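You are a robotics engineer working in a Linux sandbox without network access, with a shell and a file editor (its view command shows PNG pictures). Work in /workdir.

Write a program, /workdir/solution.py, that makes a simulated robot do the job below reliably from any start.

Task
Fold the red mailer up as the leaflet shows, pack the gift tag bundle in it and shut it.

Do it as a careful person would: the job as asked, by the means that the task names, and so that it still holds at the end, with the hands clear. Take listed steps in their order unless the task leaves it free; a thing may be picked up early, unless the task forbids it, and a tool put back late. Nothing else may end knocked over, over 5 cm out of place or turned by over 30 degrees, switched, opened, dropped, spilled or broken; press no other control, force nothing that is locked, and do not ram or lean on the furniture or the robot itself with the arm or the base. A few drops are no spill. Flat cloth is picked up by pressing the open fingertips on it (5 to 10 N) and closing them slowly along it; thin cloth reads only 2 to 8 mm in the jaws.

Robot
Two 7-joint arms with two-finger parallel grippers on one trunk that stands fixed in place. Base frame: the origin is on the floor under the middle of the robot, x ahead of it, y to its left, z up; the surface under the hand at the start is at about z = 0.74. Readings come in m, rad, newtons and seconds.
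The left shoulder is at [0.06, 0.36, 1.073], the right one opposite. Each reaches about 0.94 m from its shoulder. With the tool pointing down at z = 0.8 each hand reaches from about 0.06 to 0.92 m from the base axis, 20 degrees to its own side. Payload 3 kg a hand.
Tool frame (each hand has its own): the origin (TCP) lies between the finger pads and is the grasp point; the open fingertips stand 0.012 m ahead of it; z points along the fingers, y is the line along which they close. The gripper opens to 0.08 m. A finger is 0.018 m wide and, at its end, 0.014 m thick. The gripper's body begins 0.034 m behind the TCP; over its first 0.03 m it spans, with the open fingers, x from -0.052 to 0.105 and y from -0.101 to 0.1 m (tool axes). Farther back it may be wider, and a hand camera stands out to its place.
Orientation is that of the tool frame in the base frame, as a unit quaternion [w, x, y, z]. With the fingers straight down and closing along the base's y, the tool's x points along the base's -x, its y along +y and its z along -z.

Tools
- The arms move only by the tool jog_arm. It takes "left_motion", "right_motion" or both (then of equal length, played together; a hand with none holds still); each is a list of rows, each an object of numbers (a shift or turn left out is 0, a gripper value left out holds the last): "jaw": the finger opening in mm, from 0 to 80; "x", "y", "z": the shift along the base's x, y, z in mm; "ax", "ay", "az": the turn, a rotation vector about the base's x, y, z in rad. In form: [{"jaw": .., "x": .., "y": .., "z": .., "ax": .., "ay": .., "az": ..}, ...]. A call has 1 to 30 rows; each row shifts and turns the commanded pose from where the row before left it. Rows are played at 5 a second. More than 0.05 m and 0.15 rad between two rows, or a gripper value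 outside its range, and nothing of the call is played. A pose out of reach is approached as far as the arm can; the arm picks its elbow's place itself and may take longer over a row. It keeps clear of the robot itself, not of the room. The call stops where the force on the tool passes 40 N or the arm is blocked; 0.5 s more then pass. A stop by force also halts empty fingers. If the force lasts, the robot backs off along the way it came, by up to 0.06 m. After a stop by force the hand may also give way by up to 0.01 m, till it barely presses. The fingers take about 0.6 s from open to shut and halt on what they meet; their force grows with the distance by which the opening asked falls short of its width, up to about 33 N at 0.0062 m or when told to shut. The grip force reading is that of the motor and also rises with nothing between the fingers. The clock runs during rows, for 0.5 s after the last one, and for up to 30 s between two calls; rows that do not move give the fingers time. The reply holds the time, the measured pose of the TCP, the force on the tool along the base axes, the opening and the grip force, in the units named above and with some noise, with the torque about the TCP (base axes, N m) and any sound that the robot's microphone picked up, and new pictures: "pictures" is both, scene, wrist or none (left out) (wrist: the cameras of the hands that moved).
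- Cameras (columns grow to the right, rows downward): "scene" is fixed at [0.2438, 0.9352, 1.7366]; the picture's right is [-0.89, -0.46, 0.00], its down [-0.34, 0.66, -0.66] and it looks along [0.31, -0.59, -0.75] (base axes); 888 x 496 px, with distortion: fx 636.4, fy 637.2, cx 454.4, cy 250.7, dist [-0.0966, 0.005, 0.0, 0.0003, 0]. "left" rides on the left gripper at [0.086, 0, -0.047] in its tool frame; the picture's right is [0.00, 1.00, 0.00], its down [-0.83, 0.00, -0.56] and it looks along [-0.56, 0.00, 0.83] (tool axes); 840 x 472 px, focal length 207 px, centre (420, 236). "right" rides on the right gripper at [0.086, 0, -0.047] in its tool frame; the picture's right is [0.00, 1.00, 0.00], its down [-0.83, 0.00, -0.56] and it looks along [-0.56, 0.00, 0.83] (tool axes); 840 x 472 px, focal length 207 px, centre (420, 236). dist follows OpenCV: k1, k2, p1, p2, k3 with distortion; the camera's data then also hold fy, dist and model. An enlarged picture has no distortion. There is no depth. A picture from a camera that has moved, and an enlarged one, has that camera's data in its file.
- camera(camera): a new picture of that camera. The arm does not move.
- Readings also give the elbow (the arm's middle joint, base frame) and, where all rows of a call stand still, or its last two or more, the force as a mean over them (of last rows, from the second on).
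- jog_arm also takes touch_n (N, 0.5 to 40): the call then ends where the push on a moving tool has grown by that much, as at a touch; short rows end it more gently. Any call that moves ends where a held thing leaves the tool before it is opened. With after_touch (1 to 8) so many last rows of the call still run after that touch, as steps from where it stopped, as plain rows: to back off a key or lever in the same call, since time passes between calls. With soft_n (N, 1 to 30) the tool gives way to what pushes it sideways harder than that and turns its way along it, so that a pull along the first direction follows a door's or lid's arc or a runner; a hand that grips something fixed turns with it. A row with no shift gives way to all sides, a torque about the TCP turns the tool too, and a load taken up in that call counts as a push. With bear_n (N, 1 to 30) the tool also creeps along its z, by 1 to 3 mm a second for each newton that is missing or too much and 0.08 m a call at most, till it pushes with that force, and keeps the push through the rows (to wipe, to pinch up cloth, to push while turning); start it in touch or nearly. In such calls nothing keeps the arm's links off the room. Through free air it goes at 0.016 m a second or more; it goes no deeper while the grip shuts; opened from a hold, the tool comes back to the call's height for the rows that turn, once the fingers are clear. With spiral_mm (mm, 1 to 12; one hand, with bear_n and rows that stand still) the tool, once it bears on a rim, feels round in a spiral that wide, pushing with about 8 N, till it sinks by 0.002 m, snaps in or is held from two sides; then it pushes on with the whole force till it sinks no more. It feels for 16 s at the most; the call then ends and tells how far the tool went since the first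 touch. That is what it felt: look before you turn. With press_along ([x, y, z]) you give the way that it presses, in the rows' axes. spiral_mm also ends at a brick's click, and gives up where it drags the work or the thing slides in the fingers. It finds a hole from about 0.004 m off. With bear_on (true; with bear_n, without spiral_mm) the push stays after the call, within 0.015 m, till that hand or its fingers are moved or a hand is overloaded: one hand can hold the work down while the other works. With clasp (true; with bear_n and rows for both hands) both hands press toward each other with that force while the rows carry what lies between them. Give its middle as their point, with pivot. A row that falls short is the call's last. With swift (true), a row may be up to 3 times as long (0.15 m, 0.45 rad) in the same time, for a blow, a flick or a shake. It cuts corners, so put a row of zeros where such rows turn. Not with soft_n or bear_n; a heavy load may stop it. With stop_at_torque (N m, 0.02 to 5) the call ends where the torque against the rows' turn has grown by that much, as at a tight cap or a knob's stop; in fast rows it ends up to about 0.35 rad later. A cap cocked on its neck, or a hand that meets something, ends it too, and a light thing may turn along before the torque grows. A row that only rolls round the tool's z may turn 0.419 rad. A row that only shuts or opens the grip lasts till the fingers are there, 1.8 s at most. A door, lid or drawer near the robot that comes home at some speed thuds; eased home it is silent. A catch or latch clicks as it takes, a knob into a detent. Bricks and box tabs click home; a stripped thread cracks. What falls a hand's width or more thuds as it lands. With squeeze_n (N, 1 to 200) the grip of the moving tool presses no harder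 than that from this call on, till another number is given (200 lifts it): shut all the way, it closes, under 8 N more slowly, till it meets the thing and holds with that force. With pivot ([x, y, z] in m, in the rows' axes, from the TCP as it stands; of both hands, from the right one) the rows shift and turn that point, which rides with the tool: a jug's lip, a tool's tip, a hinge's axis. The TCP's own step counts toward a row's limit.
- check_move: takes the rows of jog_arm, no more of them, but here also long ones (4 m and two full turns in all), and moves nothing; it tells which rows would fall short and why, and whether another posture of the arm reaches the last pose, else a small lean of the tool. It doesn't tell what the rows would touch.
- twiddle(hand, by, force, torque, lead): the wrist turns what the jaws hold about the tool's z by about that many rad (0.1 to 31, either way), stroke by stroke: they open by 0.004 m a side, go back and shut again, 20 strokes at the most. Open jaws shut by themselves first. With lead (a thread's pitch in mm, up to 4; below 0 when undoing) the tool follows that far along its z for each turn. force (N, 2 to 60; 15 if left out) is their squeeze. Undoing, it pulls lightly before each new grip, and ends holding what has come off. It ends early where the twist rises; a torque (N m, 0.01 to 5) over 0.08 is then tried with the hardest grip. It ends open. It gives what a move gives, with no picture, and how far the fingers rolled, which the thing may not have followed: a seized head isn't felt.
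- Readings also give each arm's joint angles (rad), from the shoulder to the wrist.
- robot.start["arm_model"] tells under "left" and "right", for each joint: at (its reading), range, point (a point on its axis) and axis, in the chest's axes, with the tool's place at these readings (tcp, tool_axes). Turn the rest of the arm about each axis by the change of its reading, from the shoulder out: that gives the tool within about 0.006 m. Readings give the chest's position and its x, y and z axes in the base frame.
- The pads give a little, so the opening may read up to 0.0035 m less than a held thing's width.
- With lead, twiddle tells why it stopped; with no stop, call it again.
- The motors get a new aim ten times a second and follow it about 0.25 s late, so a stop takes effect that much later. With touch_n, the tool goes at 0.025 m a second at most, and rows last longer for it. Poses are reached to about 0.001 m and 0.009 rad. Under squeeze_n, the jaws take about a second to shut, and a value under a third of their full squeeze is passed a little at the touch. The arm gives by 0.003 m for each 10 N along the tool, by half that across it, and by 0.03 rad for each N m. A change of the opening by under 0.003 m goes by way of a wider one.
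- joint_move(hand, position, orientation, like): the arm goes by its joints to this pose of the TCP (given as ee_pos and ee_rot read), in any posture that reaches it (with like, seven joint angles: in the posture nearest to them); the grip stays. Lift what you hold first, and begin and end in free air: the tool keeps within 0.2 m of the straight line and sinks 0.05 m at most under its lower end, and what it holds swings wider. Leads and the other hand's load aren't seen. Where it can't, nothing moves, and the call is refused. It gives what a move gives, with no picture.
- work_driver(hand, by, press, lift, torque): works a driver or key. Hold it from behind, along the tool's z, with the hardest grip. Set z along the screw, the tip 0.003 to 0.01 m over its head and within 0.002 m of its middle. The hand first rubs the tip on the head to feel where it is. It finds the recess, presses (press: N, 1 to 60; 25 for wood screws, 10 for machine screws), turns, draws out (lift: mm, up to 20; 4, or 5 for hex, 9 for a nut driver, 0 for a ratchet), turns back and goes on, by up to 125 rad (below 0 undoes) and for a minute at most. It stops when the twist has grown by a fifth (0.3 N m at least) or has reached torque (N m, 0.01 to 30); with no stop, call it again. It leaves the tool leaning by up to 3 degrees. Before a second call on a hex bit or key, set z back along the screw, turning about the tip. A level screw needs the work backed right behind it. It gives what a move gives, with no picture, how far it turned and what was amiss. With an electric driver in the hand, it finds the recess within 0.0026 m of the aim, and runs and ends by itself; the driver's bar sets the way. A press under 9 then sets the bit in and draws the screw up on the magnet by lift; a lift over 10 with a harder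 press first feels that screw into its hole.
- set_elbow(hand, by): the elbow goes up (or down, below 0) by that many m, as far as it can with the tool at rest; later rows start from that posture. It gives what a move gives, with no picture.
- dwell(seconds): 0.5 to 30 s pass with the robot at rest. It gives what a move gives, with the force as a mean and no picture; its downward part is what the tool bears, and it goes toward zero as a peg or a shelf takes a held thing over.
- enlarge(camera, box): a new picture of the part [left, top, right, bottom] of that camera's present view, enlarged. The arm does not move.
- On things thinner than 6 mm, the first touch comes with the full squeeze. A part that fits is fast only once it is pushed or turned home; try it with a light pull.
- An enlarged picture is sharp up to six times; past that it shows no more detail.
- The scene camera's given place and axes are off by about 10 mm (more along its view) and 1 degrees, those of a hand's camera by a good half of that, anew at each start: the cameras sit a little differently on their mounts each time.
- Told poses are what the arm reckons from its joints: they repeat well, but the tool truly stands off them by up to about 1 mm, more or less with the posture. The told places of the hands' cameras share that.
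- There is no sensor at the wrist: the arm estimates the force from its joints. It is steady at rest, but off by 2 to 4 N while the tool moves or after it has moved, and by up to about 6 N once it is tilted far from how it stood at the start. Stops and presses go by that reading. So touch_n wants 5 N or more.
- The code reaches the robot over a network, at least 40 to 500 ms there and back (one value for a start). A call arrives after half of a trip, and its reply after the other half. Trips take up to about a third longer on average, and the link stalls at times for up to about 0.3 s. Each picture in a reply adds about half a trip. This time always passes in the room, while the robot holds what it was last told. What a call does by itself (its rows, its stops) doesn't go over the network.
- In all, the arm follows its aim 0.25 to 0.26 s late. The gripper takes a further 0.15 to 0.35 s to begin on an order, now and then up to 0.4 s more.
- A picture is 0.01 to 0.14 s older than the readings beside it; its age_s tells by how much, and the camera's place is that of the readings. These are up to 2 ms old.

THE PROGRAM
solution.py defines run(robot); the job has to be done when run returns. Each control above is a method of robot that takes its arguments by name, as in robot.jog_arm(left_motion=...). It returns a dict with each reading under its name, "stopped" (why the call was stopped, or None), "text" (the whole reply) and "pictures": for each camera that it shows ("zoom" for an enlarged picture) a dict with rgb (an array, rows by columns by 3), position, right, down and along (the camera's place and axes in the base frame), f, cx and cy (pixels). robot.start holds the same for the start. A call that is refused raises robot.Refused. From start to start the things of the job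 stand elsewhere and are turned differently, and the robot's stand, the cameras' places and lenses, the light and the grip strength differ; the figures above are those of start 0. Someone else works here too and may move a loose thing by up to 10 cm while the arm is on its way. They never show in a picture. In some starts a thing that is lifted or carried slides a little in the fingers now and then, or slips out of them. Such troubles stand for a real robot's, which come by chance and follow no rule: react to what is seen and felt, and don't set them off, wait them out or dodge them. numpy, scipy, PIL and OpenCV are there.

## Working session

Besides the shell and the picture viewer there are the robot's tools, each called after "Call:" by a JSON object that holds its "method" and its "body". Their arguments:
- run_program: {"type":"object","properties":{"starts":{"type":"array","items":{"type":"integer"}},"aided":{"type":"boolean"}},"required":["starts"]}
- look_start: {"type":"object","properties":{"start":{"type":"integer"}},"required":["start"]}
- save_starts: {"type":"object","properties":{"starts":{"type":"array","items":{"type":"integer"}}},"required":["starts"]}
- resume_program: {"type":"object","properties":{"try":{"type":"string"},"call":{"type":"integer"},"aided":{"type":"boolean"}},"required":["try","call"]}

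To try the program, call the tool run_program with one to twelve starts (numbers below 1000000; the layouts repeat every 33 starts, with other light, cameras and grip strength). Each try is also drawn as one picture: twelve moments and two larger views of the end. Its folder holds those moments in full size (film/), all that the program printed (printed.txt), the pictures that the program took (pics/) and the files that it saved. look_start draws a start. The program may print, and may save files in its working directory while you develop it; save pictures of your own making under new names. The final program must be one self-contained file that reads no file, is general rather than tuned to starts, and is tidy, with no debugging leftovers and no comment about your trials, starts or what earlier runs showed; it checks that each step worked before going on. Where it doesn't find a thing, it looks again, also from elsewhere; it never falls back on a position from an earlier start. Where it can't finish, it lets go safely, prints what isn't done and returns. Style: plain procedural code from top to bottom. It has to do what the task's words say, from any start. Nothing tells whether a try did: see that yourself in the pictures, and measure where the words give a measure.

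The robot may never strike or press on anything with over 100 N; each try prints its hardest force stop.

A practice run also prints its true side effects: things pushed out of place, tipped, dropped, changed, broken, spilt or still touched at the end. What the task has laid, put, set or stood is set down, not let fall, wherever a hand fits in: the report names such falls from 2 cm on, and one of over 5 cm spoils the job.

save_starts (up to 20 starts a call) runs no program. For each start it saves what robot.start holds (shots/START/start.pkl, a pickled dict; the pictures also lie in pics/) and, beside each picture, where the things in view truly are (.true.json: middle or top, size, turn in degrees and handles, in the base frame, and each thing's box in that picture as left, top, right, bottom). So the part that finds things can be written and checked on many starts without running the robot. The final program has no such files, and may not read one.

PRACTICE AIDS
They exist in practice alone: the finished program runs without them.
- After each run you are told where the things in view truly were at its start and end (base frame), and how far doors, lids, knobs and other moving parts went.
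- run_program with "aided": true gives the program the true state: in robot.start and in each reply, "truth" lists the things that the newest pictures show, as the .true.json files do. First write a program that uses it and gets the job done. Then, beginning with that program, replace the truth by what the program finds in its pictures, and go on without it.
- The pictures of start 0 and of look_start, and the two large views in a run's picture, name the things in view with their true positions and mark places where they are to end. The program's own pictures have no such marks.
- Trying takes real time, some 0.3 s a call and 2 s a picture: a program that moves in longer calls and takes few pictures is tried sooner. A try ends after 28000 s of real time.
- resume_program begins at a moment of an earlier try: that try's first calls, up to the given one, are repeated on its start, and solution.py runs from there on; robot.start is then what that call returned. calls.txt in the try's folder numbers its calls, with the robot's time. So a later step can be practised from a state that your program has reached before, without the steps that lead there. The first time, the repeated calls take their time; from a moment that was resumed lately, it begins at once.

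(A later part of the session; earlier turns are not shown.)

View /workdir/runs/059_start8/film.png

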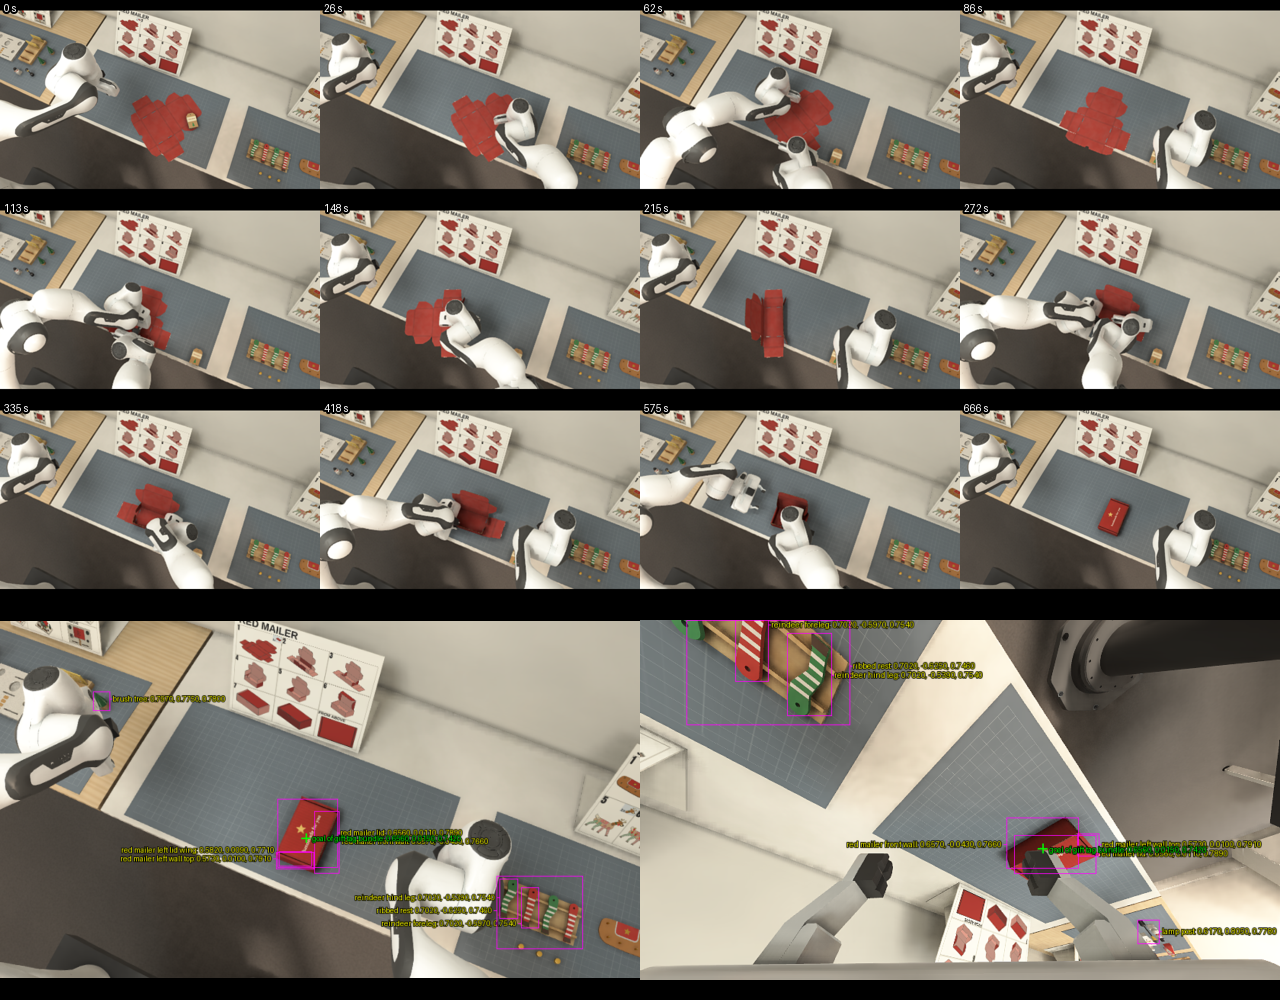

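```bash
cd /workdir && grep -n -B6 -A6 'at 40 N' runs/059_start8/log.txt | cut -c1-230 | head -70; grep -n -B3 -A3 'at 40 N' runs/059_start25/log.txt | cut -c1-230; grep '^\* seen' runs/059_start25/log.txt runs/059_start32/log.txt | cut -c20-220
```

```text
29-  slide_blank:19 #49 t=75 L[-220.4 -146.3 6.8] f[-1 1 -0] w0.0 R[107.0 -88.8 6.4] f[-1 1 -2] w0.0 | fwa=-1 rfe=-2 [-54 -109 1] y36 t0
30-* seen #55 t=86 [555.0 81.5 -86.9] sh1.00 err[-0.4 2.1 -1.1]  | 
31-  press:5 #57 t=92 L[-23.7 11.6 14.2] f[1 1 2] | fwa=-1 rfe=-2 [-0 2 1] y-1 t0
32-  press:6 #58 t=93 L[-23.8 11.3 5.4] f[-1 -2 18] | fwa=-1 rfe=-2 [-0 2 1] y-1 t0
33-  raise_front_wall:9 #60 t=98 L[-23.8 11.3 5.4] f[-0 -2 18] R[29.3 -116.2 -26.7] f[-1 2 -0] w0.0 | fwa=-1 rfe=-2 [-0 2 1] y-1 t0
34-  raise_front_wall:10 #61 t=101 L[-23.8 13.5 6.3] f[0 2 5] R[30.1 -102.3 4.7] f[1 -1 -0] w0.0 | bwa=1 fwa=16 rfe=-2 [-0 5 2] y-0 t1
35:* STOPPED stopped in row 9 (left hand): the force on the tool passed its limit at 40 N (the readings [0.03 0.81 0.41 1.78 -0.15 0.98 -2.59] [0.97 0.62 -0.21 2.20 -0.76 0.14 1.51]
36-  raise_front_wall:10 #62 t=107 L[-24.1 13.5 5.3] f[3 3 21] R[30.3 -42.0 30.3] f[-1 -2 1] w0.0 | fwa=117 rfe=-1 [-1 5 1] y-0 t0
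37-  raise_front_wall:10 #63 t=108 L[-24.2 13.4 5.3] f[4 2 22] R[30.5 -33.5 23.6] f[-2 -1 2] w0.0 | fwa=133 rfe=-1 [-1 5 1] y-0 t0
38-  raise_front_wall:11 #64 t=113 L[-24.4 13.4 5.3] f[3 3 21] R[30.4 -25.4 12.6] f[1 -1 8] w0.0 | fwa=155 lfe=-48 rfe=-48 [-1 5 1] y-0 t0
39-  raise_front_wall:12 #65 t=117 L[-24.4 13.4 5.3] f[2 3 20] R[30.8 -118.8 67.8] f[-1 1 -2] w0.0 | fwa=86 lfe=-21 rfe=-21 [-1 5 1] y-0 t0
40-  travel:3 #66 t=118 L[-24.8 12.8 5.6] f[-2 2 2] R[30.6 -119.0 70.4] f[-0 0 -1] w0.0 | fwa=86 lfe=-21 rfe=-21 [-1 5 1] y-0 t0
41:* STOPPED stopped in row 2 (left hand): the force on the tool passed its limit at 40 N (the readings [0.03 0.81 0.42 1.78 -0.15 0.99 -2.60] [0.93 0.41 -0.13 2.30 -0.69 0.26 1.42]
42-  back_out:6 #67 t=119 L[-23.7 13.2 5.6] f[-2 1 0] R[30.6 -119.0 70.3] f[-0 1 -1] w0.0 | fwa=86 lfe=-21 rfe=-21 [-1 5 1] y-0 t0
43-  back_out:7 #68 t=121 L[-24.2 33.2 51.4] f[-1 1 2] R[30.5 -119.0 70.2] f[-0 1 -1] w0.0 | fwa=86 lfe=-21 rfe=-21 [-1 5 1] y-0 t0
44-  back_out:7 #69 t=122 L[-24.4 33.2 51.2] f[-1 1 1] R[30.6 -134.5 117.8] f[-0 1 -2] w0.0 | fwa=86 lfe=-21 rfe=-21 [-1 5 1] y-0 t0
45-* BLOCKED raise_front_wall
46-* seen #75 t=135 [558.0 82.3 -86.4] sh0.88 err[-0.5 2.0 -0.6] front=87 | rfe=-21
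47-  pinch_front_wall:6 #77 t=141 R[-33.2 -52.8 31.5] f[-1 0 -0] | fwa=86 lfe=-21 rfe=-21 [-1 2 1] y-1 t0
--
146-* bundle #233 [640.8 20.5 6.3] true [640 21 753 5]
147-* seen #236 t=494 [635.1 21.2 -85.5] sh0.96 err[-0.8 -0.1 -1.5] back=88 lid=-8 flap=3 | rbe=89 rfe=90 riwa=91 rlwi=-1 rowa=90 rwat=89
148-  pinch_front_wall:6 #238 t=500 L[-33.1 -54.0 32.4] f[-2 -0 0] | bwa=85 fwa=90 l=-4 lbe=89 lfe=90 liwa=92 lowa=89 lwat=87 rbe=89 rfe=90 riwa=91 rowa=90 rwat=89 [-1 -0 1] y-1 t0
149-  pinch_front_wall:7 #239 t=501 L[-32.9 -54.0 32.5] f[-1 -1 0] w1.8 | bwa=85 fwa=90 l=-4 lbe=89 lfe=90 liwa=92 lowa=89 lwat=87 rbe=89 rfe=90 riwa=91 rowa=90 rwat=89 [-2 -1 1] y-0 t0
150-  fold_wing:11 #241 t=506 L[-33.0 -54.0 32.5] f[1 1 0] w1.8 R[110.2 127.9 102.1] f[3 -1 0] | bwa=85 fwa=90 lbe=89 lfe=90 liwa=92 lowa=89 lwat=87 rbe=89 rfe=90 riwa=91 rlwi=-1 rowa=90 rwat=89 [-2 -0 1] y-0 t0
151-  fold_wing:12 #242 t=508 L[-32.9 -54.3 32.5] f[2 -0 2] w1.8 R[109.2 106.7 102.7] f[3 -1 -0] | bwa=85 fwa=90 lbe=89 lfe=90 liwa=92 lowa=89 lwat=87 rbe=89 rfe=90 riwa=91 rlwi=6 rowa=90 rwat=89 [-2 -1 2] y-0 t0
152:* STOPPED stopped in row 5 (left hand): the force on the tool passed its limit at 40 N (the readings [0.28 0.64 0.25 1.99 -0.29 0.54 -0.76] [-0.15 1.00 0.46 1.39 0.88 0.99 -2.12]
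153-  fold_wing:12 #243 t=514 L[-33.6 -53.6 32.3] f[-1 2 5] w1.8 R[60.2 76.9 101.9] f[4 -2 -0] | bwa=85 fwa=92 lbe=89 lfe=90 liwa=92 lowa=90 lwat=87 rbe=89 riwa=91 rlwi=130 rwat=89 [-3 0 2] y1 t1
154-  fold_wing:12 #244 t=515 L[-33.7 -53.7 32.2] f[-1 3 5] w1.8 R[58.7 78.3 102.4] f[4 -2 0] | bwa=85 fwa=92 l=-2 lbe=89 lfe=90 liwa=92 lowa=90 lwat=87 rbe=89 riwa=91 rlwi=131 rwat=89 [-3 0 2] y1 t1
155-  fold_wing:14 #245 t=517 L[-33.6 -53.8 32.2] f[-3 3 5] w1.8 R[58.8 78.1 102.4] f[3 -2 -0] | bwa=85 fwa=91 l=-10 lbe=89 lfe=90 liwa=92 lowa=89 lwat=87 rbe=89 riwa=91 rlwi=131 rwat=89 [-3 -1 1] y1 t0
156-  fold_wing:15 #246 t=518 L[-33.6 -53.9 32.2] f[-2 3 5] w1.8 R[55.6 73.1 102.1] f[4 -1 1] | bwa=85 fwa=91 l=-6 lbe=89 lfe=90 liwa=92 lowa=89 lwat=87 rbe=89 riwa=91 rlwi=134 rwat=89 [-3 -1 1] y1 t0
157-  fold_wing:14 #247 t=519 L[-33.5 -53.9 32.2] f[-1 3 5] w1.8 R[55.8 73.0 102.1] f[3 -1 1] | bwa=85 fwa=91 l=-14 lbe=89 lfe=90 liwa=92 lowa=89 lwat=87 rbe=89 riwa=91 rlwi=137 rwat=89 [-3 -1 1] y1 t0
158-  fold_wing:15 #248 t=520 L[-33.5 -53.9 32.2] f[-3 2 5] w1.8 R[55.5 66.4 102.2] f[3 -1 1] | fwa=91 l=-8 lbe=89 lfe=90 liwa=92 lowa=89 lwat=87 rbe=89 riwa=91 rlwi=137 rowa=90 rwat=89 [-3 -1 1] y1 t0
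32-  slide_blank:17 #58 t=96 L[-154.5 -77.5 1.2] f[-1 -0 0] w0.0 R[154.4 78.1 1.0] f[-1 -1 -1] w0.0 |  [0 1 1] y1 t0
33-  slide_blank:17 #59 t=96 L[-151.4 -74.3 1.3] f[-2 -1 -1] w0.0 R[151.2 75.4 1.1] f[-0 -1 -1] w0.0 |  [0 1 1] y1 t0
34-  slide_blank:17 #60 t=97 L[-148.5 -70.0 0.4] f[0 -1 1] w0.0 R[148.4 72.3 0.2] f[-0 0 -1] w0.0 |  [0 1 1] y1 t0
35:* STOPPED stopped in row 1 (right hand): the force on the tool passed its limit at 40 N (the reading [0.19 0.73 0.04 1.90 -0.07 0.52 0.27] [0.70 0.59 0.22 2.22 -0.35 0.36 1.20]
36-  slide_blank:17 #61 t=98 L[-147.1 -71.1 1.5] f[0 -0 1] w0.0 R[147.6 69.8 1.2] f[0 -0 -1] |  [0 1 1] y1 t0
37-  slide_blank:17 #62 t=99 L[-144.1 -67.5 1.3] f[-1 -1 1] w0.0 R[144.3 66.0 0.4] f[-0 -1 -1] |  [0 -0 1] y1 t0
38-  slide_blank:17 #63 t=100 L[-130.7 -92.6 0.9] f[-0 3 -0] w0.0 R[135.6 87.4 0.9] f[-0 -0 -1] |  [2 -3 1] y10 t0
g.txt:* seen #31 t=49 [552.5 117.5 114.0] sh1.00 err[-0.2 0.7 0.0]  | 
g.txt:* seen #54 t=88 [515.3 148.6 179.3] sh1.00 err[0.3 0.7 0.7]  | 
g.txt:* seen #81 t=131 [460.3 164.0 -91.6] sh0.99 err[1.0 0.7 0.6]  | lfe=1
g.txt:* seen #96 t=158 [411.0 161.6 -88.4] sh1.00 err[0.6 -0.0 0.4]  | 
g.txt:* seen #110 t=203 [411.9 162.3 -88.4] sh0.89 err[1.3 0.1 0.4] front=89 | 
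g.txt:* seen #121 t=236 [447.2 292.1 23.7] sh0.87 err[-0.6 -0.9 0.3] front=90 | rfe=-29
g.txt:* seen #139 t=290 [450.2 285.9 23.6] sh0.73 err[-0.5 -0.8 0.4] front=82 back=89 lid=-16 flap=3 | bwa=87 l=-13 rbe=-12 rfe=-29
g.txt:* seen #150 t=320 [598.7 16.6 -90.3] sh0.73 err[1.6 0.3 0.3] front=89 back=85 lid=-17 flap=-13 | l=-13 rbe=-12 rfe=-29
g.txt:* seen #166 t=361 [598.0 15.8 -90.7] sh0.79 err[0.8 0.0 0.7] front=90 back=83 lid=-16 flap=-3 fe+=71 be+=71 | l=-13 rbe=76 rfe=83
g.txt:* seen #182 t=402 [597.8 15.2 -91.1] sh0.85 err[1.2 0.2 0.1] front=90 back=84 lid=-16 flap=-8 fe+=71 be+=71 fe-=70 be-=72 | l=-13 rbe=76 rfe=83
g.txt:* seen #218 t=476 [598.7 17.9 -92.0] sh0.72 err[1.9 -0.6 1.0] back=90 lid=-23 flap=-21 fe+=72 be+=70 | l=-1 rbe=76 rfe=83
g.txt:* seen #249 t=539 [599.2 19.6 -92.2] sh0.80 err[-0.4 -0.2 0.2] back=91 lid=-24 flap=-21 | l=-2 rbe=89 rfe=90 riwa=90 rowa=90 rwat=90
g.txt:* seen #272 t=575 [599.4 19.3 -92.5] sh0.80 err[-0.7 -0.4 0.5] back=91 lid=-25 flap=-21 | l=-2 rbe=89 rfe=90 riwa=90 rowa=90 rwat=90
g.txt:* seen #296 t=626 [600.5 18.9 -92.6] sh0.75 err[0.0 -1.5 -0.4] back=90 lid=-22 flap=-23 | rbe=89 rfe=90 riwa=90 rlwi=100 rowa=90 rwat=90
g.txt:* seen #319 t=671 [599.7 19.7 -92.6] sh0.72 err[0.7 -0.7 0.6] back=91 lid=-25 flap=-23 | rbe=90 rfe=90 riwa=90 rlwi=100 rowa=89 rwat=89
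g.txt:* seen #334 t=702 [514.7 13.7 -0.4] sh0.92 err[-0.7 1.3 0.4] back=80 lid=5 flap=2 | fwa=90 rfe=90 riwa=90 rlwi=100 rowa=89 rwat=89
g.txt:* seen #358 t=756 [512.9 11.5 -0.9] sh0.93 err[1.1 -0.5 -0.1] back=91 lid=88 flap=90 | fwa=89 l=91 rfe=90 riwa=90 rlwi=100 rowa=90 rwat=89 tf=88
g.txt:* seen #40 t=83 [707.4 115.5 24.8] sh1.00 err[0.3 1.5 0.2]  | 
g.txt:* seen #59 t=121 [663.9 64.6 -1.4] sh1.00 err[0.1 1.4 0.4]  | 
g.txt:* seen #81 t=166 [663.4 64.3 -65.4] sh1.00 err[-1.7 0.3 0.4]  | rfe=1
g.txt:* seen #100 t=204 [610.7 58.4 -88.1] sh0.98 err[-1.6 0.4 0.1]  | rfe=1
g.txt:* seen #114 t=251 [611.1 58.7 -88.0] sh0.88 err[-1.3 -0.0 -0.0] front=90 | rfe=-30
g.txt:* seen #125 t=285 [643.3 78.4 24.0] sh0.87 err[0.9 0.2 0.0] front=90 | fwa=90 lfe=-30
g.txt:* seen #144 t=351 [647.5 68.9 24.5] sh0.74 err[1.3 1.7 0.5] front=83 back=87 lid=-15 flap=2 | fwa=82 l=-13 lfe=-28 rbe=-8
g.txt:* seen #154 t=382 [676.3 14.7 -89.8] sh0.75 err[-1.3 -0.3 -0.2] front=91 back=85 lid=-18 flap=5 | l=-13 rbe=-8 rfe=-29
g.txt:* seen #170 t=430 [675.0 14.1 -90.3] sh0.72 err[-0.9 0.0 0.3] front=91 back=83 lid=-17 flap=5 fe+=70 be+=70 | l=-13 rbe=78 rfe=82
g.txt:* seen #186 t=478 [673.1 13.7 -90.2] sh0.83 err[-1.3 -0.1 0.2] front=91 back=82 lid=-17 flap=5 fe+=71 be+=71 fe-=70 be-=70 | l=-12 rbe=78 rfe=82
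g.txt:* seen #218 t=560 [670.9 16.9 -90.3] sh0.81 err[-1.1 0.1 0.3] back=88 lid=-6 flap=4 fe+=71 be+=52 | l=-3 rbe=78 rfe=81 rlwi=-1
g.txt:* seen #247 t=634 [670.9 15.6 -90.3] sh0.88 err[-2.4 -1.0 -0.7] back=88 lid=-6 flap=2 | l=-3 rbe=89 rfe=90 riwa=92 rlwi=-1 rowa=90 rwat=88
g.txt:* seen #269 t=677 [671.4 15.4 -90.3] sh0.94 err[-2.6 -1.4 -0.7] back=89 lid=-7 flap=2 | l=-3 rbe=89 rfe=90 riwa=92 rlwi=-1 rowa=90 rwat=88
g.txt:* seen #293 t=734 [672.2 15.8 -90.3] sh0.93 err[-2.1 -1.2 0.3] back=87 lid=-2 flap=0 | rbe=89 rfe=90 riwa=92 rlwi=101 rowa=90 rwat=88
g.txt:* seen #316 t=796 [671.7 16.1 -90.4] sh0.89 err[-2.9 -0.7 0.4] back=85 lid=1 flap=-0 | rbe=89 rfe=90 riwa=92 rlwi=101 rowa=89 rwat=88
g.txt:* seen #327 t=829 [707.6 14.1 -0.3] sh0.93 err[1.4 0.9 0.3] back=84 lid=1 flap=2 | fwa=90 lfe=90 liwa=91 llwi=102 lowa=89 lwat=88 rfe=90
g.txt:* seen #351 t=896 [707.7 10.6 -0.8] sh0.93 err[1.3 0.5 -0.2] back=92 lid=88 flap=77 | fwa=89 l=91 lfe=90 liwa=91 llwi=102 lowa=90 lwat=88 tf=89
```

Call:
{"method": "run_program", "body": {"starts": [34,39,40,42,43,45,47,49,50,52,53,54], "aided": true}}

```text
start 34: the program ran to its end; ended at 665 s after 307 calls; force stops 0; side effects: none; picture: runs/060_start34/film.png
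truly, at the start (base frame, m): red mailer middle [0.579, 0.161, 0.741], turned -94.0 degrees; gift tag bundle middle [0.718, -0.128, 0.751], turned -59.0 degrees; red mailer inside top [0.583, 0.161, 0.742], turned -94.0 degrees; red mailer left front ear middle [0.509, 0.272, 0.741], turned to -0.0 degrees (shut 90.0, open 0.0); red mailer front wall middle [0.501, 0.166, 0.741], turned to 0.0 degrees (shut 90.0, open 0.0); red mailer left outer wall middle [0.587, 0.272, 0.741], turned to -0.0 degrees (shut 90.0, open 0.0); red mailer left wall top middle [0.588, 0.299, 0.741], turned to 0.0 degrees (shut 90.0, open 0.0); red mailer left inner wall middle [0.59, 0.326, 0.741], turned to 0.0 degrees (shut 90.0, open 0.0); red mailer right front ear middle [0.496, 0.06, 0.741], turned to -0.0 degrees (shut 90.0, open 0.0); red mailer left back ear middle [0.663, 0.262, 0.741], turned to 0.0 degrees (shut 90.0, open 0.0); red mailer back wall middle [0.658, 0.156, 0.741], turned to -0.0 degrees (shut 90.0, open 0.0); red mailer right outer wall middle [0.572, 0.05, 0.741], turned to -0.0 degrees (shut 90.0, open 0.0); red mailer right wall top middle [0.57, 0.023, 0.741], turned to 0.0 degrees (shut 90.0, open 0.0); red mailer right inner wall middle [0.569, -0.004, 0.741], turned to 0.0 degrees (shut 90.0, open 0.0); red mailer right back ear middle [0.649, 0.05, 0.741], turned to 0.0 degrees (shut 90.0, open 0.0); red mailer left lid wing middle [0.743, 0.247, 0.741], turned to 0.0 degrees (shut 90.0, open 0.0)
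truly, at the end (base frame, m): red mailer middle [0.564, 0.013, 0.741], turned -1.0 degrees; gift tag bundle middle [0.564, 0.019, 0.753], turned 88.0 degrees; red mailer inside top [0.565, 0.017, 0.742], turned -1.0 degrees; reindeer hind leg middle [0.602, -0.49, 0.754], turned -90.0 degrees; reindeer foreleg middle [0.602, -0.547, 0.754], turned -90.0 degrees; ribbed rest middle [0.602, -0.575, 0.746], turned 0.0 degrees; red mailer front wall middle [0.564, -0.041, 0.766], turned to 89.5 degrees (shut 90.0, open 0.0); red mailer tuck flap middle [0.564, -0.039, 0.765], turned to 88.2 degrees (shut 90.0, open 0.0); red mailer right front ear middle [0.648, -0.019, 0.765], turned to 89.5 degrees (shut 90.0, open 0.0); brush tree middle [0.612, 0.835, 0.78], turned -90.0 degrees; brush tree middle [0.697, 0.825, 0.78], turned -90.0 degrees; red mailer right wall top middle [0.648, 0.012, 0.791], turned to 87.5 degrees (shut 90.0, open 0.0); red mailer lid middle [0.564, 0.013, 0.789], turned to 91.3 degrees (shut 90.0, open 0.0); red mailer right lid wing middle [0.639, 0.011, 0.771], turned to 99.2 degrees (shut 90.0, open 0.0); red mailer right inner wall middle [0.645, 0.012, 0.767], turned to 91.6 degrees (shut 90.0, open 0.0); red mailer right outer wall middle [0.65, 0.012, 0.766], turned to 89.5 degrees (shut 90.0, open 0.0)
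truly, parts that move: red mailer left front ear turns from 90 (shut) to 0 (open) degrees: -0 at the start, -72 to 158.7 on the way, 89.5 at the end; red mailer front wall turns from 90 (shut) to 0 (open) degrees: 0 at the start, -0.3 to 161.3 on the way, 89.5 at the end; red mailer left outer wall turns from 90 (shut) to 0 (open) degrees: -0 at the start, -0 to 90.5 on the way, 89.5 at the end; red mailer left wall top turns from 90 (shut) to 0 (open) degrees: 0 at the start, 0 to 91.2 on the way, 88.9 at the end; red mailer left inner wall turns from 90 (shut) to 0 (open) degrees: 0 at the start, 0 to 110.2 on the way, 90.3 at the end; red mailer right front ear turns from 90 (shut) to 0 (open) degrees: -0 at the start, -71.5 to 162.8 on the way, 89.5 at the end; red mailer left back ear turns from 90 (shut) to 0 (open) degrees: 0 at the start, -27.9 to 151.5 on the way, 89.5 at the end; red mailer back wall turns from 90 (shut) to 0 (open) degrees: -0 at the start, -0.1 to 153 on the way, 91 at the end
The mailer is folded, packed and shut.

start 39: the program ran to its end; ended at 740 s after 352 calls; force stops 0; side effects: none; picture: runs/060_start39/film.png
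truly, at the start (base frame, m): red mailer middle [0.65, 0.033, 0.741], turned -12.0 degrees; gift tag bundle middle [0.719, -0.18, 0.751], turned 89.0 degrees; red mailer inside top [0.651, 0.037, 0.742], turned -12.0 degrees; red mailer left lid wing middle [0.588, 0.208, 0.741], turned to 0.0 degrees (shut 90.0, open 0.0); red mailer left back ear middle [0.561, 0.13, 0.741], turned to 0.0 degrees (shut 90.0, open 0.0); red mailer left outer wall middle [0.541, 0.056, 0.741], turned to -0.0 degrees (shut 90.0, open 0.0); red mailer left wall top middle [0.514, 0.061, 0.741], turned to 0.0 degrees (shut 90.0, open 0.0); red mailer lid middle [0.681, 0.186, 0.741], turned to -0.0 degrees (shut 90.0, open 0.0); red mailer back wall middle [0.666, 0.11, 0.741], turned to -0.0 degrees (shut 90.0, open 0.0); red mailer left inner wall middle [0.488, 0.067, 0.741], turned to 0.0 degrees (shut 90.0, open 0.0); red mailer front wall middle [0.634, -0.043, 0.741], turned to 0.0 degrees (shut 90.0, open 0.0); red mailer tuck flap middle [0.697, 0.259, 0.741], turned to -0.0 degrees (shut 90.0, open 0.0); red mailer left front ear middle [0.53, -0.02, 0.741], turned to -0.0 degrees (shut 90.0, open 0.0); red mailer right front ear middle [0.739, -0.063, 0.741], turned to -0.0 degrees (shut 90.0, open 0.0); red mailer right lid wing middle [0.776, 0.169, 0.741], turned to 0.0 degrees (shut 90.0, open 0.0); red mailer right back ear middle [0.77, 0.087, 0.741], turned to 0.0 degrees (shut 90.0, open 0.0)
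truly, at the end (base frame, m): red mailer middle [0.615, 0.011, 0.741], turned -2.0 degrees; gift tag bundle middle [0.615, 0.018, 0.753], turned -91.0 degrees; red mailer inside top [0.615, 0.015, 0.742], turned -2.0 degrees; brush tree middle [0.662, 0.735, 0.78], turned -90.0 degrees; lamp post middle [0.567, 0.755, 0.778], turned -90.0 degrees; brush tree middle [0.747, 0.725, 0.78], turned -90.0 degrees; reindeer hind leg middle [0.652, -0.59, 0.754], turned -90.0 degrees; red mailer front wall middle [0.613, -0.042, 0.766], turned to 89.2 degrees (shut 90.0, open 0.0); red mailer tuck flap middle [0.613, -0.04, 0.765], turned to 88.5 degrees (shut 90.0, open 0.0); red mailer right front ear middle [0.697, -0.022, 0.765], turned to 89.5 degrees (shut 90.0, open 0.0); reindeer foreleg middle [0.652, -0.647, 0.754], turned -90.0 degrees; red mailer lid middle [0.615, 0.012, 0.789], turned to 91.0 degrees (shut 90.0, open 0.0); red mailer left front ear middle [0.53, -0.017, 0.765], turned to 89.5 degrees (shut 90.0, open 0.0); red mailer right wall top middle [0.698, 0.009, 0.791], turned to 88.9 degrees (shut 90.0, open 0.0); little snowman middle [0.547, 0.845, 0.77], turned -90.0 degrees; red mailer right lid wing middle [0.689, 0.008, 0.771], turned to 99.9 degrees (shut 90.0, open 0.0)
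truly, parts that move: red mailer left lid wing turns from 90 (shut) to 0 (open) degrees: 0 at the start, 0 to 172 on the way, 99.8 at the end; red mailer left back ear turns from 90 (shut) to 0 (open) degrees: 0 at the start, -26.1 to 149.4 on the way, 89.5 at the end; red mailer left outer wall turns from 90 (shut) to 0 (open) degrees: -0 at the start, -0 to 90.5 on the way, 89.5 at the end; red mailer left wall top turns from 90 (shut) to 0 (open) degrees: 0 at the start, 0 to 89.1 on the way, 88.7 at the end; red mailer lid turns from 90 (shut) to 0 (open) degrees: -0 at the start, -35.2 to 91 on the way, 91 at the end; red mailer back wall turns from 90 (shut) to 0 (open) degrees: -0 at the start, -0.2 to 151.8 on the way, 91.3 at the end; red mailer left inner wall turns from 90 (shut) to 0 (open) degrees: 0 at the start, 0 to 116.8 on the way, 90.4 at the end; red mailer front wall turns from 90 (shut) to 0 (open) degrees: 0 at the start, -0.2 to 161.3 on the way, 89.2 at the end
The mailer is folded, packed and shut.

start 40: the program ran to its end; ended at 838 s after 328 calls; force stops 1, the hardest at 40 N; side effects: none; picture: runs/060_start40/film.png
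truly, at the start (base frame, m): red mailer middle [0.594, -0.028, 0.741], turned -93.0 degrees; gift tag bundle middle [0.753, -0.244, 0.751], turned 155.0 degrees; red mailer inside top [0.598, -0.028, 0.742], turned -93.0 degrees; red mailer left front ear middle [0.522, 0.082, 0.741], turned to -0.0 degrees (shut 90.0, open 0.0); red mailer left inner wall middle [0.602, 0.137, 0.741], turned to 0.0 degrees (shut 90.0, open 0.0); red mailer left wall top middle [0.601, 0.111, 0.741], turned to 0.0 degrees (shut 90.0, open 0.0); red mailer left outer wall middle [0.599, 0.083, 0.741], turned to -0.0 degrees (shut 90.0, open 0.0); red mailer right inner wall middle [0.586, -0.193, 0.741], turned to 0.0 degrees (shut 90.0, open 0.0); red mailer left back ear middle [0.676, 0.075, 0.741], turned to 0.0 degrees (shut 90.0, open 0.0); red mailer front wall middle [0.516, -0.024, 0.741], turned to -0.0 degrees (shut 90.0, open 0.0); red mailer right wall top middle [0.588, -0.166, 0.741], turned to 0.0 degrees (shut 90.0, open 0.0); red mailer right outer wall middle [0.589, -0.138, 0.741], turned to -0.0 degrees (shut 90.0, open 0.0); red mailer right front ear middle [0.512, -0.13, 0.741], turned to -0.0 degrees (shut 90.0, open 0.0); red mailer right back ear middle [0.666, -0.138, 0.741], turned to 0.0 degrees (shut 90.0, open 0.0); red mailer back wall middle [0.673, -0.031, 0.741], turned to -0.0 degrees (shut 90.0, open 0.0); red mailer left lid wing middle [0.756, 0.061, 0.741], turned to 0.0 degrees (shut 90.0, open 0.0)
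truly, at the end (base frame, m): red mailer middle [0.66, 0.009, 0.741], turned 0.0 degrees; gift tag bundle middle [0.662, 0.011, 0.753], turned -90.0 degrees; red mailer inside top [0.66, 0.013, 0.742], turned 0.0 degrees; lamp post middle [0.617, 0.705, 0.778], turned -90.0 degrees; brush tree middle [0.712, 0.685, 0.78], turned -90.0 degrees; brush tree middle [0.797, 0.675, 0.78], turned -90.0 degrees; little snowman middle [0.597, 0.795, 0.77], turned -90.0 degrees; red mailer front wall middle [0.66, -0.045, 0.766], turned to 89.7 degrees (shut 90.0, open 0.0); red mailer tuck flap middle [0.66, -0.043, 0.765], turned to 88.0 degrees (shut 90.0, open 0.0); red mailer left front ear middle [0.576, -0.021, 0.765], turned to 89.5 degrees (shut 90.0, open 0.0); red mailer lid middle [0.66, 0.009, 0.789], turned to 91.5 degrees (shut 90.0, open 0.0); reindeer hind leg middle [0.702, -0.64, 0.754], turned -90.0 degrees; red mailer right front ear middle [0.743, -0.022, 0.765], turned to 89.5 degrees (shut 90.0, open 0.0); red mailer left wall top middle [0.576, 0.009, 0.791], turned to 90.1 degrees (shut 90.0, open 0.0); red mailer left lid wing middle [0.586, 0.008, 0.771], turned to 100.9 degrees (shut 90.0, open 0.0); red mailer left inner wall middle [0.579, 0.009, 0.766], turned to 89.1 degrees (shut 90.0, open 0.0)
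truly, parts that move: red mailer left front ear turns from 90 (shut) to 0 (open) degrees: -0 at the start, -71.6 to 161.8 on the way, 89.5 at the end; red mailer left inner wall turns from 90 (shut) to 0 (open) degrees: 0 at the start, 0 to 108.3 on the way, 89.1 at the end; red mailer left wall top turns from 90 (shut) to 0 (open) degrees: 0 at the start, -0.2 to 96.5 on the way, 90.1 at the end; red mailer left outer wall turns from 90 (shut) to 0 (open) degrees: -0 at the start, -0.1 to 90.5 on the way, 89.5 at the end; red mailer right inner wall turns from 90 (shut) to 0 (open) degrees: 0 at the start, 0 to 108.2 on the way, 90.9 at the end; red mailer left back ear turns from 90 (shut) to 0 (open) degrees: 0 at the start, -25.8 to 149.7 on the way, 89.5 at the end; red mailer front wall turns from 90 (shut) to 0 (open) degrees: -0 at the start, -0.3 to 161.1 on the way, 89.7 at the end; red mailer right wall top turns from 90 (shut) to 0 (open) degrees: 0 at the start, 0 to 101.8 on the way, 88.3 at the end
The mailer is folded, packed and shut.

start 42: the program ran to its end; ended at 808 s after 337 calls; force stops 1, the hardest at 40 N; side effects: none; picture: runs/060_start42/film.png
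truly, at the start (base frame, m): red mailer middle [0.583, 0.178, 0.741], turned -28.0 degrees; gift tag bundle middle [0.609, -0.099, 0.751], turned -25.0 degrees; red mailer inside top [0.585, 0.182, 0.742], turned -28.0 degrees; red mailer left back ear middle [0.524, 0.296, 0.741], turned to 0.0 degrees (shut 90.0, open 0.0); red mailer left inner wall middle [0.437, 0.255, 0.741], turned to 0.0 degrees (shut 90.0, open 0.0); red mailer left wall top middle [0.46, 0.243, 0.741], turned to 0.0 degrees (shut 90.0, open 0.0); red mailer left lid wing middle [0.571, 0.363, 0.741], turned to 0.0 degrees (shut 90.0, open 0.0); red mailer left outer wall middle [0.485, 0.23, 0.741], turned to -0.0 degrees (shut 90.0, open 0.0); red mailer back wall middle [0.619, 0.248, 0.741], turned to -0.0 degrees (shut 90.0, open 0.0); red mailer left front ear middle [0.453, 0.16, 0.741], turned to -0.0 degrees (shut 90.0, open 0.0); red mailer lid middle [0.655, 0.316, 0.741], turned to -0.0 degrees (shut 90.0, open 0.0); red mailer right front ear middle [0.642, 0.061, 0.741], turned to -0.0 degrees (shut 90.0, open 0.0); red mailer tuck flap middle [0.69, 0.382, 0.741], turned to -0.0 degrees (shut 90.0, open 0.0); red mailer front wall middle [0.547, 0.109, 0.741], turned to 0.0 degrees (shut 90.0, open 0.0); red mailer right inner wall middle [0.729, 0.102, 0.741], turned to 0.0 degrees (shut 90.0, open 0.0); red mailer right wall top middle [0.705, 0.114, 0.741], turned to 0.0 degrees (shut 90.0, open 0.0)
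truly, at the end (base frame, m): red mailer middle [0.562, 0.006, 0.741], turned 0.0 degrees; gift tag bundle middle [0.564, 0.01, 0.753], turned 90.0 degrees; red mailer inside top [0.562, 0.01, 0.742], turned 0.0 degrees; reindeer hind leg middle [0.602, -0.539, 0.754], turned -90.0 degrees; brush tree middle [0.612, 0.785, 0.78], turned -90.0 degrees; brush tree middle [0.697, 0.775, 0.78], turned -90.0 degrees; red mailer front wall middle [0.562, -0.048, 0.766], turned to 89.1 degrees (shut 90.0, open 0.0); red mailer tuck flap middle [0.562, -0.046, 0.765], turned to 88.5 degrees (shut 90.0, open 0.0); lamp post middle [0.517, 0.805, 0.778], turned -90.0 degrees; red mailer right front ear middle [0.645, -0.025, 0.765], turned to 89.5 degrees (shut 90.0, open 0.0); ribbed rest middle [0.602, -0.625, 0.746], turned 0.0 degrees; red mailer right wall top middle [0.645, 0.006, 0.791], turned to 89.1 degrees (shut 90.0, open 0.0); red mailer lid middle [0.562, 0.006, 0.789], turned to 91.0 degrees (shut 90.0, open 0.0); red mailer right lid wing middle [0.635, 0.005, 0.771], turned to 102.3 degrees (shut 90.0, open 0.0); red mailer right inner wall middle [0.642, 0.006, 0.767], turned to 90.1 degrees (shut 90.0, open 0.0); red mailer right outer wall middle [0.648, 0.006, 0.766], turned to 89.5 degrees (shut 90.0, open 0.0)
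truly, parts that move: red mailer left back ear turns from 90 (shut) to 0 (open) degrees: 0 at the start, -29.5 to 149.6 on the way, 89.5 at the end; red mailer left inner wall turns from 90 (shut) to 0 (open) degrees: 0 at the start, 0 to 103 on the way, 90 at the end; red mailer left wall top turns from 90 (shut) to 0 (open) degrees: 0 at the start, -0.1 to 93.7 on the way, 89.1 at the end; red mailer left lid wing turns from 90 (shut) to 0 (open) degrees: 0 at the start, -0.1 to 172 on the way, 102.6 at the end; red mailer left outer wall turns from 90 (shut) to 0 (open) degrees: -0 at the start, -0 to 90.1 on the way, 89.5 at the end; red mailer back wall turns from 90 (shut) to 0 (open) degrees: -0 at the start, -0.1 to 153.5 on the way, 91.3 at the end; red mailer left front ear turns from 90 (shut) to 0 (open) degrees: -0 at the start, -71.4 to 157.6 on the way, 89.5 at the end; red mailer lid turns from 90 (shut) to 0 (open) degrees: -0 at the start, -33.9 to 91 on the way, 91 at the end
The mailer is folded, packed and shut.

start 43: the program ran to its end; ended at 828 s after 369 calls; force stops 1, the hardest at 40 N; side effects: none; picture: runs/060_start43/film.png
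truly, at the start (base frame, m): red mailer middle [0.667, -0.009, 0.741], turned 7.0 degrees; gift tag bundle middle [0.791, -0.174, 0.751], turned 18.0 degrees; red mailer inside top [0.666, -0.005, 0.742], turned 7.0 degrees; red mailer tuck flap middle [0.637, 0.219, 0.741], turned to -0.0 degrees (shut 90.0, open 0.0); red mailer left lid wing middle [0.551, 0.135, 0.741], turned to 0.0 degrees (shut 90.0, open 0.0); red mailer lid middle [0.646, 0.145, 0.741], turned to -0.0 degrees (shut 90.0, open 0.0); red mailer left back ear middle [0.551, 0.053, 0.741], turned to 0.0 degrees (shut 90.0, open 0.0); red mailer back wall middle [0.656, 0.069, 0.741], turned to -0.0 degrees (shut 90.0, open 0.0); red mailer right lid wing middle [0.741, 0.16, 0.741], turned to 0.0 degrees (shut 90.0, open 0.0); red mailer right back ear middle [0.762, 0.081, 0.741], turned to 0.0 degrees (shut 90.0, open 0.0); red mailer left outer wall middle [0.557, -0.024, 0.741], turned to -0.0 degrees (shut 90.0, open 0.0); red mailer left wall top middle [0.529, -0.027, 0.741], turned to 0.0 degrees (shut 90.0, open 0.0); red mailer left inner wall middle [0.503, -0.031, 0.741], turned to 0.0 degrees (shut 90.0, open 0.0); red mailer right outer wall middle [0.777, 0.005, 0.741], turned to -0.0 degrees (shut 90.0, open 0.0); red mailer left front ear middle [0.571, -0.099, 0.741], turned to -0.0 degrees (shut 90.0, open 0.0); red mailer right wall top middle [0.804, 0.009, 0.741], turned to 0.0 degrees (shut 90.0, open 0.0)
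truly, at the end (base frame, m): red mailer middle [0.612, 0.01, 0.741], turned 0.0 degrees; gift tag bundle middle [0.614, 0.014, 0.753], turned 90.0 degrees; red mailer inside top [0.612, 0.014, 0.742], turned 0.0 degrees; brush tree middle [0.662, 0.685, 0.78], turned -90.0 degrees; lamp post middle [0.567, 0.705, 0.778], turned -90.0 degrees; brush tree middle [0.747, 0.675, 0.78], turned -90.0 degrees; red mailer front wall middle [0.612, -0.044, 0.766], turned to 89.4 degrees (shut 90.0, open 0.0); little snowman middle [0.547, 0.795, 0.77], turned -90.0 degrees; red mailer tuck flap middle [0.612, -0.042, 0.765], turned to 88.3 degrees (shut 90.0, open 0.0); reindeer hind leg middle [0.652, -0.639, 0.754], turned -90.0 degrees; red mailer right front ear middle [0.695, -0.02, 0.765], turned to 89.5 degrees (shut 90.0, open 0.0); red mailer left front ear middle [0.528, -0.022, 0.765], turned to 89.5 degrees (shut 90.0, open 0.0); red mailer lid middle [0.612, 0.01, 0.789], turned to 91.2 degrees (shut 90.0, open 0.0); red mailer right wall top middle [0.695, 0.01, 0.791], turned to 87.8 degrees (shut 90.0, open 0.0); red mailer left wall top middle [0.528, 0.009, 0.791], turned to 87.9 degrees (shut 90.0, open 0.0); red mailer right lid wing middle [0.686, 0.009, 0.771], turned to 99.9 degrees (shut 90.0, open 0.0)
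truly, parts that move: red mailer tuck flap turns from 90 (shut) to 0 (open) degrees: -0 at the start, -0.7 to 115.4 on the way, 88.3 at the end; red mailer left lid wing turns from 90 (shut) to 0 (open) degrees: 0 at the start, 0 to 172 on the way, 100.3 at the end; red mailer lid turns from 90 (shut) to 0 (open) degrees: -0 at the start, -34.8 to 91.2 on the way, 91.2 at the end; red mailer left back ear turns from 90 (shut) to 0 (open) degrees: 0 at the start, -24.1 to 150 on the way, 89.5 at the end; red mailer back wall turns from 90 (shut) to 0 (open) degrees: -0 at the start, -0.1 to 151 on the way, 91.1 at the end; red mailer right lid wing turns from 90 (shut) to 0 (open) degrees: 0 at the start, -1.3 to 172 on the way, 99.9 at the end; red mailer right back ear turns from 90 (shut) to 0 (open) degrees: 0 at the start, -8.6 to 151.2 on the way, 89.5 at the end; red mailer left outer wall turns from 90 (shut) to 0 (open) degrees: -0 at the start, -0 to 90.5 on the way, 89.5 at the end
The mailer is folded, packed and shut.

start 45: the program ran to its end; ended at 745 s after 310 calls; force stops 0; side effects: none; picture: runs/060_start45/film.png
truly, at the start (base frame, m): red mailer middle [0.587, 0.108, 0.741], turned -43.0 degrees; gift tag bundle middle [0.634, -0.118, 0.751], turned 140.0 degrees; red mailer inside top [0.59, 0.111, 0.742], turned -43.0 degrees; red mailer left inner wall middle [0.466, 0.22, 0.741], turned to 0.0 degrees (shut 90.0, open 0.0); red mailer left back ear middle [0.561, 0.237, 0.741], turned to 0.0 degrees (shut 90.0, open 0.0); red mailer left wall top middle [0.486, 0.202, 0.741], turned to 0.0 degrees (shut 90.0, open 0.0); red mailer right front ear middle [0.613, -0.02, 0.741], turned to -0.0 degrees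 (shut 90.0, open 0.0); red mailer left outer wall middle [0.506, 0.184, 0.741], turned to -0.0 degrees (shut 90.0, open 0.0); red mailer left lid wing middle [0.624, 0.289, 0.741], turned to 0.0 degrees (shut 90.0, open 0.0); red mailer right inner wall middle [0.709, -0.004, 0.741], turned to 0.0 degrees (shut 90.0, open 0.0); red mailer right wall top middle [0.689, 0.015, 0.741], turned to 0.0 degrees (shut 90.0, open 0.0); red mailer left front ear middle [0.457, 0.124, 0.741], turned to -0.0 degrees (shut 90.0, open 0.0); red mailer right outer wall middle [0.669, 0.033, 0.741], turned to -0.0 degrees (shut 90.0, open 0.0); red mailer back wall middle [0.641, 0.166, 0.741], turned to -0.0 degrees (shut 90.0, open 0.0); red mailer lid middle [0.693, 0.223, 0.741], turned to -0.0 degrees (shut 90.0, open 0.0); red mailer front wall middle [0.534, 0.051, 0.741], turned to 0.0 degrees (shut 90.0, open 0.0)
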